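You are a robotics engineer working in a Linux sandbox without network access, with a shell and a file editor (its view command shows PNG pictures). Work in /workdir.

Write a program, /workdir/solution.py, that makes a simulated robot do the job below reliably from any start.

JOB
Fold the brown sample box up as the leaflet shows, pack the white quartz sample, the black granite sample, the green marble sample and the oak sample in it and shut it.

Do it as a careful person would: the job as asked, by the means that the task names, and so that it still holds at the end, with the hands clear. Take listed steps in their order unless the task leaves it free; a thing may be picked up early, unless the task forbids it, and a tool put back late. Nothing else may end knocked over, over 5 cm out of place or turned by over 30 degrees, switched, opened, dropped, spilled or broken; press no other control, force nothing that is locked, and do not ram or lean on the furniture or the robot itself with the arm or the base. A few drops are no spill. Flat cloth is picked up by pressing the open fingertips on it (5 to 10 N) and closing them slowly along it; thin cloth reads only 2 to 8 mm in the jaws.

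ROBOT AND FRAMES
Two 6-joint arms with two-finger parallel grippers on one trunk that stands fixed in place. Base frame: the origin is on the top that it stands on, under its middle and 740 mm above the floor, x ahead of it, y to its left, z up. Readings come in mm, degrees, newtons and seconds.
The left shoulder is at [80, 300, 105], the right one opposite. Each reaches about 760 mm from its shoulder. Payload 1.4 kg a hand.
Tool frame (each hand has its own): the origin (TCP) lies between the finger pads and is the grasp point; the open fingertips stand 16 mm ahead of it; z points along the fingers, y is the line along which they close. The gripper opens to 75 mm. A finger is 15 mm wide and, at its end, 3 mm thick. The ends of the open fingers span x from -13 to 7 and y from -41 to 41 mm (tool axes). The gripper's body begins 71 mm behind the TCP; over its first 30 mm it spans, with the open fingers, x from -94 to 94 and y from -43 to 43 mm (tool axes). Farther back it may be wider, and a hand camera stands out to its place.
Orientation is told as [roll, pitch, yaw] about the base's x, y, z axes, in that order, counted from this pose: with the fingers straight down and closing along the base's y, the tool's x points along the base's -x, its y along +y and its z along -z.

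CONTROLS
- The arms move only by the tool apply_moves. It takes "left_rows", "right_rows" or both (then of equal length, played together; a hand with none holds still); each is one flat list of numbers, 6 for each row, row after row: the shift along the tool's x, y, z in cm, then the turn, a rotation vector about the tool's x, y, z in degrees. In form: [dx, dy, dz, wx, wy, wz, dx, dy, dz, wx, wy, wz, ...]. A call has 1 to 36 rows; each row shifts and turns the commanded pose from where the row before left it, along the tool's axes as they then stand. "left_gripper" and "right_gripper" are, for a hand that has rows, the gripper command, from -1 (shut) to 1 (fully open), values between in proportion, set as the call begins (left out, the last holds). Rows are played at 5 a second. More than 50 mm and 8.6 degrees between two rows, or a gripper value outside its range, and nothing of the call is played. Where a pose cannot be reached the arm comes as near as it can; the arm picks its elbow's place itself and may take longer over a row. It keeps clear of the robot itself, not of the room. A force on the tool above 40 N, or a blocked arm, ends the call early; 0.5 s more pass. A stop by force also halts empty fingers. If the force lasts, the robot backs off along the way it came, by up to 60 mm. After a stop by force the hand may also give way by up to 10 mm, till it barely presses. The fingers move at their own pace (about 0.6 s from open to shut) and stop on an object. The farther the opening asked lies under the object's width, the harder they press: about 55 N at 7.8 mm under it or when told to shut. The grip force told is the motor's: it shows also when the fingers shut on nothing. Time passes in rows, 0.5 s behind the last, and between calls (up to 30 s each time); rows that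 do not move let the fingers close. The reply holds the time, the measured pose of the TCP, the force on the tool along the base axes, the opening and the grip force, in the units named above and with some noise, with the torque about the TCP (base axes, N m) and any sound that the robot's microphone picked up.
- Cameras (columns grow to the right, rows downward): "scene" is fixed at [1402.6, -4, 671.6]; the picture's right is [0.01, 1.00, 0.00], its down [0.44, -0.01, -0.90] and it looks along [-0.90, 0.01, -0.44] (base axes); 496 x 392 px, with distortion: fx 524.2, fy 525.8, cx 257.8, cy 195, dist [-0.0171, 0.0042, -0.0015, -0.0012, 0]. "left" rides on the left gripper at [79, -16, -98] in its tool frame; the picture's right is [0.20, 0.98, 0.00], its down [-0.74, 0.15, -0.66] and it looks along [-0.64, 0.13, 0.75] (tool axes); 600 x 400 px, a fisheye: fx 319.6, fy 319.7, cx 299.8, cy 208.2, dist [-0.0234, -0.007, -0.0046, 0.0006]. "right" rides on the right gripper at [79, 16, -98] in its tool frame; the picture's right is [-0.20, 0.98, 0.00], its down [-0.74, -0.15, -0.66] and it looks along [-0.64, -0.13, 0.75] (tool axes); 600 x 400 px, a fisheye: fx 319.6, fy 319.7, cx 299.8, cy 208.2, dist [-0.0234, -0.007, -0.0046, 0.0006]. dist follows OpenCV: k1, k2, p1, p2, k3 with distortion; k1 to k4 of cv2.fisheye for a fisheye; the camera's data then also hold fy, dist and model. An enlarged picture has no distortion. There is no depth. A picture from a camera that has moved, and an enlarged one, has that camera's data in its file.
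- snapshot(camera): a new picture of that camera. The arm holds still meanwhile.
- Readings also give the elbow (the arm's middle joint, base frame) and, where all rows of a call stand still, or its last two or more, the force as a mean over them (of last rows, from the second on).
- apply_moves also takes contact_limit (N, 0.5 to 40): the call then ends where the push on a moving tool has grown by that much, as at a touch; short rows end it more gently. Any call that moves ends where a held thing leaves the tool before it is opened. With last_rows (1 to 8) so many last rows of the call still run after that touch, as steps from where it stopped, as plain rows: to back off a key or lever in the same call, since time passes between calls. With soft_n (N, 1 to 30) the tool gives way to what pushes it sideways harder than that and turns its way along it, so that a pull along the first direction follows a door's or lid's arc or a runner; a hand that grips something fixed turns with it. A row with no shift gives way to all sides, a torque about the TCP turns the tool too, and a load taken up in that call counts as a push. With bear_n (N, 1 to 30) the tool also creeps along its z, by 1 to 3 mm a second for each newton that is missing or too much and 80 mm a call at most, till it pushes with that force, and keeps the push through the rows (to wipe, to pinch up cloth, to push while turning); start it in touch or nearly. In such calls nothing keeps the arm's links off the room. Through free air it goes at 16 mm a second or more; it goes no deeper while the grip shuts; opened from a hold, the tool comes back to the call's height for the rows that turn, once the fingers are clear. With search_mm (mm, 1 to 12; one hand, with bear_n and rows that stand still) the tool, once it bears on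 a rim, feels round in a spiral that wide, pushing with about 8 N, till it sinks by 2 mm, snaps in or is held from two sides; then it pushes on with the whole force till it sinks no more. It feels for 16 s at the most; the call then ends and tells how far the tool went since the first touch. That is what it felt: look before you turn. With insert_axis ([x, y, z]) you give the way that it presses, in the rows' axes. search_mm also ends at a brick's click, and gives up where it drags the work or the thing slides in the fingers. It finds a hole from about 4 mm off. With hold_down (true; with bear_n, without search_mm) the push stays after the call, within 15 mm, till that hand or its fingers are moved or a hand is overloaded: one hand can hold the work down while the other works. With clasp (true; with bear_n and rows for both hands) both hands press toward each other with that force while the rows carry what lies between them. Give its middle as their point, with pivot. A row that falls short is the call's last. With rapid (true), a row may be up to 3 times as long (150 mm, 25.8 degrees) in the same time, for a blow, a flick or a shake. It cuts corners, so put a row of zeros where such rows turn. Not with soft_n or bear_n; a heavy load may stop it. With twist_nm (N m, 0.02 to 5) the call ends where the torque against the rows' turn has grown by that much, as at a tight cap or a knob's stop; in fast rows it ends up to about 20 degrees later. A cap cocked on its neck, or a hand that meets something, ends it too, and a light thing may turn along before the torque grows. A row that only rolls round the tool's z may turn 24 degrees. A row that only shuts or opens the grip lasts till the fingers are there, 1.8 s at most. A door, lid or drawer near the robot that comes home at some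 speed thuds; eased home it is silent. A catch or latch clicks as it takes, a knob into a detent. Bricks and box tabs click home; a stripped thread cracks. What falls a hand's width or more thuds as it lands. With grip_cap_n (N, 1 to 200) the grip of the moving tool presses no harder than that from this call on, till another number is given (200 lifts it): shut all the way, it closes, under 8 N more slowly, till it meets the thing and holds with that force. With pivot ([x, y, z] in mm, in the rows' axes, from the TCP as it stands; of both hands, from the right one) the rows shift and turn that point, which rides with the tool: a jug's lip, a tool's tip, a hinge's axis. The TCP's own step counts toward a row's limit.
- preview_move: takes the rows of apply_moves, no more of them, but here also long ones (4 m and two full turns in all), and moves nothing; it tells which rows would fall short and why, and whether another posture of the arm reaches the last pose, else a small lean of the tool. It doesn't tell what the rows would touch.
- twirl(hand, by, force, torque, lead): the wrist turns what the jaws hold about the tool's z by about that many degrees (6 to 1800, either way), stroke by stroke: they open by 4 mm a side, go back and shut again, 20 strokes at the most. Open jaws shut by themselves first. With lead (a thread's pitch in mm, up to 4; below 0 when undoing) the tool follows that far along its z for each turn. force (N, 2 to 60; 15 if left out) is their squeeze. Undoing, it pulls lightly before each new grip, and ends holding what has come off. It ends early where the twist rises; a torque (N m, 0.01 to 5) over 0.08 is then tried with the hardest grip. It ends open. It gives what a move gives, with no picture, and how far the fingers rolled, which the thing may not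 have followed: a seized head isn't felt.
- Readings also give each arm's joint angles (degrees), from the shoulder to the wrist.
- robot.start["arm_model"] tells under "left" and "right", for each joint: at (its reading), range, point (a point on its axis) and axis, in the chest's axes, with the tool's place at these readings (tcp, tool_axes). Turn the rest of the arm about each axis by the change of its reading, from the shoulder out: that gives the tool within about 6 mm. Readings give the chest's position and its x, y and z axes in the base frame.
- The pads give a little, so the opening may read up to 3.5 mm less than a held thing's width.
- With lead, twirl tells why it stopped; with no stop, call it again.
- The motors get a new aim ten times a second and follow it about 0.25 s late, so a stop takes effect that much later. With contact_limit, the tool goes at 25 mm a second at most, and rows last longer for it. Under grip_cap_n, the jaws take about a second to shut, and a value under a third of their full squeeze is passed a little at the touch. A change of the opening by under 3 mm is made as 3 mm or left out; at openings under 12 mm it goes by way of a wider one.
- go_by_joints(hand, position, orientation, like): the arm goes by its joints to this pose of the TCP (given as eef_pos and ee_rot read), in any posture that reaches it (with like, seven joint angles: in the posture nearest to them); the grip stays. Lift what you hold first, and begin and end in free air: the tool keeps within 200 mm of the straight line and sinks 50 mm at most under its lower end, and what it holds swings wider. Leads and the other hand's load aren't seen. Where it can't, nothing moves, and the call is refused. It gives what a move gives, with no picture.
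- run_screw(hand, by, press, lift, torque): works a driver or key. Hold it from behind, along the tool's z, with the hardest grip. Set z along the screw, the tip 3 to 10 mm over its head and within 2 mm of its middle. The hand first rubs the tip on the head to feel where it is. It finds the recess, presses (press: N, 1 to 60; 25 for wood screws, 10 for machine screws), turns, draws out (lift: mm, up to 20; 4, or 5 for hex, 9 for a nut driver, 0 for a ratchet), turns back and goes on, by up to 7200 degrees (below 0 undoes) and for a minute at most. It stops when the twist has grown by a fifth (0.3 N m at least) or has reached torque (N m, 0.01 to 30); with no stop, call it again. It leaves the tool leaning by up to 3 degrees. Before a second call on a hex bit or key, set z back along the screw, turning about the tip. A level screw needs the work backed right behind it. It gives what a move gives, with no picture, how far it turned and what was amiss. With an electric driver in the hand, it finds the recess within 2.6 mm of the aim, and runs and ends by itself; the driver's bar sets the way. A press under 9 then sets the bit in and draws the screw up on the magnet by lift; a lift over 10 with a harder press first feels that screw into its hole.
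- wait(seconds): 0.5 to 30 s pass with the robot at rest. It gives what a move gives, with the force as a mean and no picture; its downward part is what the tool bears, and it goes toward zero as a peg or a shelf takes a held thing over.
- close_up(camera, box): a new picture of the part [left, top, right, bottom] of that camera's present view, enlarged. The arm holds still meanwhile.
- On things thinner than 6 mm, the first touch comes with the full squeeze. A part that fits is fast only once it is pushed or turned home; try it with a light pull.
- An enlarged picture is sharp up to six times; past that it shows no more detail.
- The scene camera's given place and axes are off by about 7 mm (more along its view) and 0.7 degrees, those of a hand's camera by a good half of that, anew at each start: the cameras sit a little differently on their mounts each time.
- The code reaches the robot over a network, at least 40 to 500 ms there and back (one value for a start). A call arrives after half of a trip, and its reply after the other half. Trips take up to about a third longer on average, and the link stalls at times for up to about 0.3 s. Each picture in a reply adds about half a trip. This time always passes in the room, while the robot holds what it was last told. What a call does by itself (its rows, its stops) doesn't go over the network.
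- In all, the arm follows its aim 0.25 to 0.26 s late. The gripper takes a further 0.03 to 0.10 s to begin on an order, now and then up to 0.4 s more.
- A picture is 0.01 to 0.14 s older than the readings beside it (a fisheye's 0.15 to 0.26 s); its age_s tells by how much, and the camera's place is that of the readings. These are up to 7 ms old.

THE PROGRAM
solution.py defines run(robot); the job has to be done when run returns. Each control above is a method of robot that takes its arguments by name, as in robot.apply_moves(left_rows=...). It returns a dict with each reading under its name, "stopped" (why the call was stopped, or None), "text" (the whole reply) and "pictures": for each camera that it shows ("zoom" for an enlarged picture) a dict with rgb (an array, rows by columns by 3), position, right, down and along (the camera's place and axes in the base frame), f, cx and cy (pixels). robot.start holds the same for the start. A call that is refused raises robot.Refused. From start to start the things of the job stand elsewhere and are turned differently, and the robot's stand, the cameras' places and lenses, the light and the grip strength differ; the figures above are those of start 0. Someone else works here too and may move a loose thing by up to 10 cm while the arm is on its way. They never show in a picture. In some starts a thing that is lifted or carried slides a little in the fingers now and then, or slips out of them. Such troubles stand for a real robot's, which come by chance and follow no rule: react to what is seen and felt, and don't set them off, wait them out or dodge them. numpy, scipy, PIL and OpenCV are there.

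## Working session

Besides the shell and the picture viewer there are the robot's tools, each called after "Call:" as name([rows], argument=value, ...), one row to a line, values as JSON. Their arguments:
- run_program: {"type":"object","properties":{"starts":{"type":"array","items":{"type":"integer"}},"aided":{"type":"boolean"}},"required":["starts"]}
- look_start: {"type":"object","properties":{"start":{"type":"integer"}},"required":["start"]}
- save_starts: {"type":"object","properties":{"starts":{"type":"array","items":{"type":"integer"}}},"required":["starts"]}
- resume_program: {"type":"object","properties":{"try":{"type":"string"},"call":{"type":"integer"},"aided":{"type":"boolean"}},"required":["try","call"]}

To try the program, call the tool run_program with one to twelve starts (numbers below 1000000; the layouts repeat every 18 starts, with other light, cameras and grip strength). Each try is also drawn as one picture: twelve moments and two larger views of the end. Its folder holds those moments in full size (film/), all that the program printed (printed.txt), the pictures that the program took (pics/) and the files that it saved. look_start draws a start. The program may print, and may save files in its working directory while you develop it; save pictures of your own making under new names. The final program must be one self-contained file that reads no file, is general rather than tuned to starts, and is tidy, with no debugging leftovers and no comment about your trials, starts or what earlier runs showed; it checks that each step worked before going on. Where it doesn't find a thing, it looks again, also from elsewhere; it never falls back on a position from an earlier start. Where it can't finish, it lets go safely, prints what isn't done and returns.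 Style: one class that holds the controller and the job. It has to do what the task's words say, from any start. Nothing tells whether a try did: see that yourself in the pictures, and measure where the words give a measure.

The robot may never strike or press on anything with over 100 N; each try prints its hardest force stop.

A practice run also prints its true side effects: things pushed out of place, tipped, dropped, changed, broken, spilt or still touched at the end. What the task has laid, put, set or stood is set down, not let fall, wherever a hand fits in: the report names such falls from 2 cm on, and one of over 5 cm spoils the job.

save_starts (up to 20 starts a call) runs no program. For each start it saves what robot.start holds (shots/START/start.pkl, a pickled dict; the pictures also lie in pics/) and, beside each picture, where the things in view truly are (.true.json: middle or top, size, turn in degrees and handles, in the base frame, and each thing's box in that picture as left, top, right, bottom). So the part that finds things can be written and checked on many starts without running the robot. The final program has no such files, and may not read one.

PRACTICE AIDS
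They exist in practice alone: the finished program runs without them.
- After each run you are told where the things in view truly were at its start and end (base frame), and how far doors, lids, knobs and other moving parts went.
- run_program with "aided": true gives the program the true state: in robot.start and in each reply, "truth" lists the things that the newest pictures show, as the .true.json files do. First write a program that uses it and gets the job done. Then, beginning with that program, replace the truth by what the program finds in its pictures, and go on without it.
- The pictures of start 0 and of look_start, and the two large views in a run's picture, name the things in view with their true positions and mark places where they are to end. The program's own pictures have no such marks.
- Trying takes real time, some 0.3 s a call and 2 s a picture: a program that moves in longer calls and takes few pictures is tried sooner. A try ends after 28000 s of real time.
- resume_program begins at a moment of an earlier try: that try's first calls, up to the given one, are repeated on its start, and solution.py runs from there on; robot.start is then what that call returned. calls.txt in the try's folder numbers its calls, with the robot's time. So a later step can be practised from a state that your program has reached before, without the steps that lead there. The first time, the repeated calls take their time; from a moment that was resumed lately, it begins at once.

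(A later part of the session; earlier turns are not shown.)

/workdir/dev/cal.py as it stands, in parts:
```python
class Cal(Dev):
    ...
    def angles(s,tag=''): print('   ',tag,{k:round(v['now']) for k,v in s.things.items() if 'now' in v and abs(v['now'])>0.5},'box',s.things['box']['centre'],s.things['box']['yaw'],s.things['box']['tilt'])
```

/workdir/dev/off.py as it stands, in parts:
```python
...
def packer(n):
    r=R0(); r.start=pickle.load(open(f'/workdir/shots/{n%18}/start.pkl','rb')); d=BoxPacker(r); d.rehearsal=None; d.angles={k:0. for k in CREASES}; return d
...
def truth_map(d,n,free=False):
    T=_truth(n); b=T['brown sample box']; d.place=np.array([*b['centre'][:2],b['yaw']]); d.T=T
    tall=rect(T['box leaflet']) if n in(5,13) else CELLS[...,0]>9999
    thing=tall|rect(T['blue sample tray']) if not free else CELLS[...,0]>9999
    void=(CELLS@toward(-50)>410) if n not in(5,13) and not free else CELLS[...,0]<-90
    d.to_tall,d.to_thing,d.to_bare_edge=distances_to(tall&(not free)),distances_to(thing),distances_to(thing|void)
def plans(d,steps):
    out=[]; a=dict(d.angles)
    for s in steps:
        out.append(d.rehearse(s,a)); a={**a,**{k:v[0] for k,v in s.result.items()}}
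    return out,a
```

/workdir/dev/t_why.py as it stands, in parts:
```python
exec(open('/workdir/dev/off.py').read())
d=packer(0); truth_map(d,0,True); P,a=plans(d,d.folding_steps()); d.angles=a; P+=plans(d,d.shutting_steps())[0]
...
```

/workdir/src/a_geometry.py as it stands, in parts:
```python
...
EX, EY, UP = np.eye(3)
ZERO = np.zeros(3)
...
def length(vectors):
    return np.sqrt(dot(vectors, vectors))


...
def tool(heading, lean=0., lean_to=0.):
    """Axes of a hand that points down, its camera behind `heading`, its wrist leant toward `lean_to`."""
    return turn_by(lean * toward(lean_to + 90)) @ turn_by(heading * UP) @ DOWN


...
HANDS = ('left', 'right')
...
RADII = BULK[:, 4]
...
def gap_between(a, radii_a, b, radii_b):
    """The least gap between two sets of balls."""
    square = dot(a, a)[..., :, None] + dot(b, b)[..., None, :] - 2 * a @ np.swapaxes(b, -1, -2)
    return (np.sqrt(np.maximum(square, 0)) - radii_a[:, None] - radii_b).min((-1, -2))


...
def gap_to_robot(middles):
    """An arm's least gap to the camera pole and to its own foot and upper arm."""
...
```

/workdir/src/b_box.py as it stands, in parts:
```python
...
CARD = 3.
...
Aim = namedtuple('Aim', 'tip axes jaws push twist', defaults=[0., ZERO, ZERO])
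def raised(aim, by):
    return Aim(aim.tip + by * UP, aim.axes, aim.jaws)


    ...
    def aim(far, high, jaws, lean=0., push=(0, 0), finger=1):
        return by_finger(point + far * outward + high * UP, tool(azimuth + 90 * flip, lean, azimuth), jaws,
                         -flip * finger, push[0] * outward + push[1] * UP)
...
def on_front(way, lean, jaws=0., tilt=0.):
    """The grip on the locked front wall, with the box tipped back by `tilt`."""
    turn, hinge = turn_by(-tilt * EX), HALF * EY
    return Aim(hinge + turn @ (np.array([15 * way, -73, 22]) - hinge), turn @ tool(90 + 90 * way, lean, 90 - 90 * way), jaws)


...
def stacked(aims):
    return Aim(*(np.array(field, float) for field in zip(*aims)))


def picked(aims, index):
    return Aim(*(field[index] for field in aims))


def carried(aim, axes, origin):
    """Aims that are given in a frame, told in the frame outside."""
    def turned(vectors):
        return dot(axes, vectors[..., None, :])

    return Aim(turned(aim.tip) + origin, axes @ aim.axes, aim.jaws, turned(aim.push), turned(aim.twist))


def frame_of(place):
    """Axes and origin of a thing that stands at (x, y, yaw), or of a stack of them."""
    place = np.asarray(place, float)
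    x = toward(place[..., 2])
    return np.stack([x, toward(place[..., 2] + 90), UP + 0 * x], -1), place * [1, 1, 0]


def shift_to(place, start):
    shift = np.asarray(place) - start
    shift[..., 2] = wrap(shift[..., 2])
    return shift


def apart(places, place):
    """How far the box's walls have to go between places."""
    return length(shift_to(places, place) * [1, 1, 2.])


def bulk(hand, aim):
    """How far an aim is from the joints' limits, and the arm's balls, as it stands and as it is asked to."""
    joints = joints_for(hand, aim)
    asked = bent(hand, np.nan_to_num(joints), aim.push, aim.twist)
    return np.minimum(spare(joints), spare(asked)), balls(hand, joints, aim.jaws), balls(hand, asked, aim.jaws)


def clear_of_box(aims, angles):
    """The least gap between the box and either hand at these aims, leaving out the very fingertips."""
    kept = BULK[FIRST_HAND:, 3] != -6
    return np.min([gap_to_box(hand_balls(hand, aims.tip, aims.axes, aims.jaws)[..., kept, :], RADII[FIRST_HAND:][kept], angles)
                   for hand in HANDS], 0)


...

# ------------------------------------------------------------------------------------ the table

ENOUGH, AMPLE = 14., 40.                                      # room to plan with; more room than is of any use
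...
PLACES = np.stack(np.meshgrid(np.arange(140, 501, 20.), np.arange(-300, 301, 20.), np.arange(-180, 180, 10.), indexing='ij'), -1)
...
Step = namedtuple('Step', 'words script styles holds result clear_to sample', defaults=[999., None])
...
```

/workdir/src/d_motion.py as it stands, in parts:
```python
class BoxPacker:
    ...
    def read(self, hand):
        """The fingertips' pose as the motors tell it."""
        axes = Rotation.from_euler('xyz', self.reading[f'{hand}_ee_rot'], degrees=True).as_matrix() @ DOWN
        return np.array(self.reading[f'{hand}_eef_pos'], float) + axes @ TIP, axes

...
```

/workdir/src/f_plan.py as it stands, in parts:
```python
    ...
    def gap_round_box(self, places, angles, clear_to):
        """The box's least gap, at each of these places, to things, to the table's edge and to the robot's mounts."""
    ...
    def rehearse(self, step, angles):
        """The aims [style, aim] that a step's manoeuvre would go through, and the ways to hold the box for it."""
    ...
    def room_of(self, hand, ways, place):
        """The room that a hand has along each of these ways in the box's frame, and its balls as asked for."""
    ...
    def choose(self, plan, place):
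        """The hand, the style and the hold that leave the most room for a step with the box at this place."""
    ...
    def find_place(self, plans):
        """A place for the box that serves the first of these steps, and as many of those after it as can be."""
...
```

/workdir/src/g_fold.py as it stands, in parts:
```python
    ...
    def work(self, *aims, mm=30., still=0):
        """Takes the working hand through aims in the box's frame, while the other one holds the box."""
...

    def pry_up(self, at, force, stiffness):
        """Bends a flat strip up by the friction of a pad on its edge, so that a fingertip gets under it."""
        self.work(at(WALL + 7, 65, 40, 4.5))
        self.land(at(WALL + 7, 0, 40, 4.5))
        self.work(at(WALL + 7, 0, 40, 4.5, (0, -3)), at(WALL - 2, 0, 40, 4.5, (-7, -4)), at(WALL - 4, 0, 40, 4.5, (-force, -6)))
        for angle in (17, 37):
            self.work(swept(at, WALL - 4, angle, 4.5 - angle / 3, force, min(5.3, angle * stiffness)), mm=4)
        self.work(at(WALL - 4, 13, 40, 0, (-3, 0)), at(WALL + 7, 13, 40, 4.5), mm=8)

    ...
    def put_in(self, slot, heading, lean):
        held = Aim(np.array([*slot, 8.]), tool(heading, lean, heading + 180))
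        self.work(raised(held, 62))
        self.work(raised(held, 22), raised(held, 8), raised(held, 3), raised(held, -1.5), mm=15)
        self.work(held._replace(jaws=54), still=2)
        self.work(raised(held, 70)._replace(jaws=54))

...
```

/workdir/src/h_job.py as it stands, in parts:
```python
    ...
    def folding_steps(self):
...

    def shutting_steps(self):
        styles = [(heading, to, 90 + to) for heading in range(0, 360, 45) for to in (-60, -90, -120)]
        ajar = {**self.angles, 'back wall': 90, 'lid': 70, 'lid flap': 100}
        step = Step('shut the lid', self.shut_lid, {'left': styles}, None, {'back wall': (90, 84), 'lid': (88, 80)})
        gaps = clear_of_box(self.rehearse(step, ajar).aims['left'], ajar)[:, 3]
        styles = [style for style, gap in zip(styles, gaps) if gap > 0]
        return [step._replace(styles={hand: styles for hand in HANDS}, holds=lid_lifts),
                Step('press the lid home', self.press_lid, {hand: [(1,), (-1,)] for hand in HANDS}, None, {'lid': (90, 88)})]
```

```bash
cd /workdir; python3 - <<'E'
s=open('src/f_plan.py').read()
s+='''
    def next_stop(self, goal):
        """How far toward a goal the box can go in a straight line, on a way that keeps clear of everything."""
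        free = self.gap_round_box(PLACES.reshape(-1, 3), self.angles, -999).reshape(PLACES.shape[:3]) > 8
        to_go = np.where(apart(PLACES, goal) < 1, 0., 999)
        for _ in range(70):
            nearer = ndimage.minimum_filter(to_go, 3, mode=('nearest', 'nearest', 'wrap')) + 1
            to_go = np.where(free, np.minimum(to_go, nearer), to_go)
        least = min(self.gap_round_box(self.place[None], self.angles, -999)[0] - 2, 6)
        for steps in np.unique(to_go[to_go < 999]):
            stops = PLACES[to_go == steps]
            stops = stops[np.argsort(apart(stops, self.place))]
            for stop in stops[np.unique(np.geomspace(1, len(stops), 12).astype(int) - 1)]:
                way = self.place + shift_to(stop, self.place) * np.linspace(0, 1, 25)[:, None]
                if self.gap_round_box(way, self.angles, -999).min() > least:
                    return stop
        raise RuntimeError('there is no free way for the box')

    def moving_plan(self, goal):
        """A step that takes the box to a goal, or as far toward it as one grip allows."""
        if self.angles['front wall'] > 80:
            script, styles = self.carry, list(product((1, -1), (0, 20, 35, 50)))
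        else:
            script, styles = self.drag, list(product((0, 170), range(0, 360, 30), (5, 25)))
        shift = shift_to(self.next_stop(goal), self.place)
        for part in (1, .7, .5, .3, .15):
            step = Step('move the box', partial(script, self.place + part * shift), {hand: styles for hand in HANDS}, None, {}, -999)
            plan = self.rehearse(step, self.angles)
            if self.choose(plan, self.place).room > 8:
                return plan
        raise RuntimeError('no hand can move the box')
'''
open('src/f_plan.py','w').write(s)
s=open('src/g_fold.py').read()
s=s.replace('''    def pry_up(self''','''    def riding(self, aim, goal):
        """The aims of a hand that rides along with the box to a goal."""
        axes, origin = frame_of(self.place)
        way = self.place + shift_to(goal, self.place) * np.linspace(0, 1, 11)[:, None]
        aims = carried(carried(aim, *frame_of(way)), axes.T, -origin @ axes)._replace(jaws=np.full(len(way), aim.jaws))
        return [picked(aims, index) for index in range(len(way))]

    def arrive(self, goal):
        if self.rehearsal is None:
            self.place = np.array(goal)
            self.doubt_place(8, 5)

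    def drag(self, goal, y, heading, lean):
        """Slides the blank over the table with two fingertips pressed on it."""
        touch = Aim(np.array([0, y, CARD]), tool(heading, lean, heading + 180), 60.)
        way = self.riding(touch, goal)
        self.work(raised(touch, 75))
        self.work(raised(touch, 20), raised(touch, 6), touch, touch._replace(push=-9 * UP))
        self.work(*[b._replace(push=3 * (b.tip - a.tip) / (length(b.tip - a.tip) + .5) - 9 * UP) for a, b in zip(way, way[1:])], mm=12)
        self.work(way[-1], raised(way[-1], 10), raised(way[-1], 75))
        self.arrive(goal)

    def carry(self, goal, way, lean):
        """Slides the box over the table by its front wall."""
        aims = self.riding(on_front(way, lean), goal)
        self.work(raised(aims[0], 50)._replace(jaws=36))
        self.work(aims[0]._replace(jaws=36), mm=15)
        self.work(aims[0], still=3)
        self.work(*aims[1:], mm=15)
        self.work(aims[-1]._replace(jaws=36), still=2)
        self.work(raised(aims[-1], 50)._replace(jaws=36))
        self.arrive(goal)

    def pry_up(self''')
s=s.replace("held = Aim(np.array([*slot, 8.])","held = Aim(np.array([*slot, CARD + GRIP_HEIGHT])")
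open('src/g_fold.py','w').write(s)
s=open('src/b_box.py').read()
s=s.replace('''# ------------------------------------------------------------------------------------ the table
''','''# ------------------------------------------------------------------------------------ the samples

SAMPLE, SAMPLE_HEIGHT, TRAY_FLOOR, GRIP_HEIGHT = 45., 20., 4., 6.
SLOTS = {'white quartz': (-30, 32), 'black granite': (30, 32), 'green marble': (-30, -26), 'oak': (30, -26)}
PICK_LEANS = (-12, 0, 12, 24, 36)

# ------------------------------------------------------------------------------------ the table
''')
open('src/b_box.py','w').write(s)
s=open('src/h_job.py').read()
s=s.replace('''    def shutting_steps(self):''','''    def grip_on(self, name, hand, lean):
        """The best of the four grips on a sample with this hand and lean, and the room that it has."""
        x, y, yaw, floor = self.samples[name]
        grips = [Aim(np.array([x, y, floor + GRIP_HEIGHT]), tool(yaw + turn, lean, yaw + turn + 180), 62.) for turn in (0, 90, 180, 270)]
        rooms = self.room_of(hand, stacked([stacked([raised(grip, 40), raised(grip, 70)]) for grip in grips]), ZERO)[0]
        reach, middles, _ = bulk(hand, stacked(grips))
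        others = np.array([(*place[:2], place[3]) for other, place in self.samples.items() if other != name] + [999 * UP])
        rooms = np.min([rooms, 3 * reach, gap_to_robot(middles), 2 * gap_between(middles, RADII, others, np.full(len(others), 26)) + 5], 0)
        return rooms.max(), grips[rooms.argmax()]

    def packing_step(self, name, angles):
        styles = {}
        for hand, lean, heading in product(HANDS, PICK_LEANS, (0, 90, 180, 270)):
            let_go = Aim(np.array([*SLOTS[name], CARD + GRIP_HEIGHT]), tool(heading, lean, heading + 180), 54.)
            if clear_of_box(let_go, angles) > 1 and self.grip_on(name, hand, lean)[0] > 4:
                styles.setdefault(hand, []).append((heading, lean))
        if not styles:
            raise RuntimeError(f'no hand reaches the {name} sample')
        return Step(f'pack the {name} sample', partial(self.put_in, SLOTS[name]), styles, None, {}, 999, name)

    def shutting_steps(self):''')
open('src/h_job.py','w').write(s)
s=open('dev/off.py').read()
s=s.replace("d.T=T\n","""d.T=T
    c=TRAYS.get(n)
    if 'blue sample tray' not in T: T['blue sample tray']=dict(centre=c[:2],yaw=c[2],size=(180,200))
    t=T['blue sample tray']; B,o=frame_of([*t['centre'][:2],t['yaw']])
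    d.samples={k:np.array([*(o+B@p)[:2],t['yaw']+y,4]) for k,p,y in (('white quartz',(-39,48,0),-4),('black granite',(40,-48,0),-4),('green marble',(40,48,0),4),('oak',(-39,-48,0),-3))}
""")+"TRAYS={3:(492,-5,45),2:(425,118,-127),4:(511,129,-11),6:(354,201,-172),7:(387,206,148),8:(462,63,143)}\n"
open('dev/off.py','w').write(s)
E
cat > dev/t_chain.py <<'E'
exec(open('/workdir/dev/off.py').read())
for n in eval('['+sys.argv[1]+']'):
    d=packer(n); truth_map(d,n); P,a=plans(d,d.folding_steps()); d.angles=a; s=f'{n:2d} '; T=0
    try: P+=plans(d,[d.packing_step(k,a) for k in SLOTS]+d.shutting_steps()[:1])[0]
    except RuntimeError as e: print(n,e); continue
    for i,p in enumerate(P):
        d.angles=p.angles; r=min(d.choose(p,d.place).room,d.gap_round_box(d.place[None],p.angles,p.step.clear_to)[0])
        if r<5:
            t=time.time()
            try:
                goal=d.find_place(P[i:8] if i<8 else P[i:])
                for k in range(8):
                    d.place=d.moving_plan(goal).step.script.args[0]; s+='>'
                    if apart(d.place,goal)<1: break
                else: s+='STUCK'
            except RuntimeError as e: s+=f' !!{e}!!'; d.place=goal
            T+=time.time()-t; s+='(%d,%d,%d)'%tuple(d.place)
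        c=d.choose(p,d.place); s+=' %s%d'%((c.hand or '?')[0],min(c.room,d.gap_round_box(d.place[None],p.angles,p.step.clear_to)[0]))
    print(s,'%.0fs'%T,flush=True)
E
export OMP_NUM_THREADS=1; (python3 dev/t_chain.py '*range(0,9)' > /tmp/c1.txt 2>&1 & python3 dev/t_chain.py '*range(9,18)' > /tmp/c2.txt 2>&1; wait); cat /tmp/c1.txt /tmp/c2.txt
```

```text
 0 >>>(280,-60,-90) l15 r15 l23 l18 r23>>(260,-40,-310) l23 r14 r23>(240,-140,-370) l21 l21 l37 l19 l37 l21 l37 l37 l37 l37 r18 17s
 1 >(220,-60,80) r25 l18 r22 r15 l12 l5 r20 r22>(240,140,190) r21 r37 r21 r19 r27 r31 l32 l37 l37 l37 l22 9s
 2 >(200,-60,70) r19 l21 r32 r5>(180,-120,40) r23 l14>(260,-40,50) r14 r23>>(200,120,190) r20 r21 r6 r19 r21 r21 l21 l21 l21 l21 l11 27s
3 no hand reaches the black granite sample
 4  r9 l8 r9>(180,0,-30) l20 r20 l20 r15 r13>>(300,100,180) r20 r31 r18 r21 r28 r31 l31 l31 l31 l31 l31 7s
 5 >>>>>(240,40,110) r21>(320,0,80) l16 r31 r24>(220,20,70) l27 l15 r15 r20>(500,-80,60) r36 l27> !!no hand can move the box!!(440,100,150) r25 r15 r22 r25 r25 r25 l13 !!no hand can move the box!!(420,80,150) r36 !!no hand can move the box!!(500,-120,170) l19 58s
 6 >(200,-80,50) r15 l17 r25>>>(240,-80,250) r27 r19 r12>(200,-80,190) l25 l22>>>(480,20,120) l22 r23 r16 r23 r23 l23>>(220,-140,10) l25 l25 l25 l25 r14 34s
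 7 >(200,-80,60) r19 l18 r23>>(240,-80,240) r25 l17 r22>(220,-100,190) l17 l23>>(500,20,120) l17 r17 r17 r17 r17 l17>>(320,-120,30) l23 l23 l23 l23 r23 37s
 8 >(200,-80,60) r19 l16 r23>>>>>>(180,100,120) r19 l23>>>>>>>>STUCK(140,80,110) ?-15>(180,100,120) l14 l26>(220,100,190) r22 r25>(260,100,170) r23 r23 r23 r15 r16 l23 l23 l23 l12 44s
9 no hand reaches the white quartz sample
10 >>(220,-60,70) r25 l21 r25 r7>(260,-40,50) r23 l23 r14 r23>>(240,140,190) r21 r23 r21 r19 r27 r31 l31 l31 l31 l31 l22 15s
11 >(200,-80,50) r15 l17 r25>>>(240,-80,250) r27 r19 r12>(180,-80,190) l17 l15>>>(500,20,120) l17 r17 r17 r17 r17 l17>>>(220,-140,10) l40 l40 l40 l40 r14 27s
12 >(220,-80,70) r17 l17 r17 r11 r17>(300,-60,140) l23 l19 l20>(460,100,140) l22 r23 r23 r15 r23 l20 r23 l23 l23 l23 l18 15s
13 >>>(260,-140,90) r12>(240,-200,110) l8>(340,-160,100) r25>(280,-120,50) l19>>(200,-120,10) r23>>(260,-180,90) l18 r18 r24>>(480,-300,40) r23 l23>>(320,-160,50) l25>> !!no hand can move the box!!(200,120,170) r21 r18>>>(200,-100,270) r17 r25 r25 r25 r25>>(140,20,200) l16 75s
14 >(200,-80,50) r15 l17 r25>>(280,20,190) r24 l18 r25>(180,-20,190) l21 l25>(240,140,190) r21 r40 r21 r19 r27 r31 l40 l40 l40 l40 l22 21s
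15 >(200,-80,50) r15 l11 r25>>>>>>>>STUCK(280,-180,130) r-5>(180,-120,40) r23 l14>(200,-60,70) r16 r28 !!there is no free way for the box!!(500,280,40) l23 !!there is no free way for the box!!(200,-120,0) l19 l23 l23 l22>> !!no hand can move the box!!(160,60,-140) r31 l31 l31 l31 l31 l18 51s
16 >(200,-80,50) r15 l17 r25>>>>>>>>STUCK(240,-140,190) r-5>>(180,-100,60) r23 l17 r14 r26>(500,20,120) l17 r17 r17 r17 r17 l17>>>(160,0,200) l25 r25 l25 l25 l18 29s
17 >(200,-40,80) r15 l19 r26 r20 l21 l11 r14 r20>(240,140,190) r21 r31 r21 r19 r27 r31 l31 l31 l31 l31 l22 8s
```

```bash
cd /workdir; ls; wc -l src/*.py
```

```text
__pycache__
dev
pics
runs
shots
solution.py
src
src_old
start0
  207 src/a_geometry.py
  248 src/b_box.py
  106 src/d_motion.py
  194 src/f_plan.py
  250 src/g_fold.py
   56 src/h_job.py
 1061 total
```

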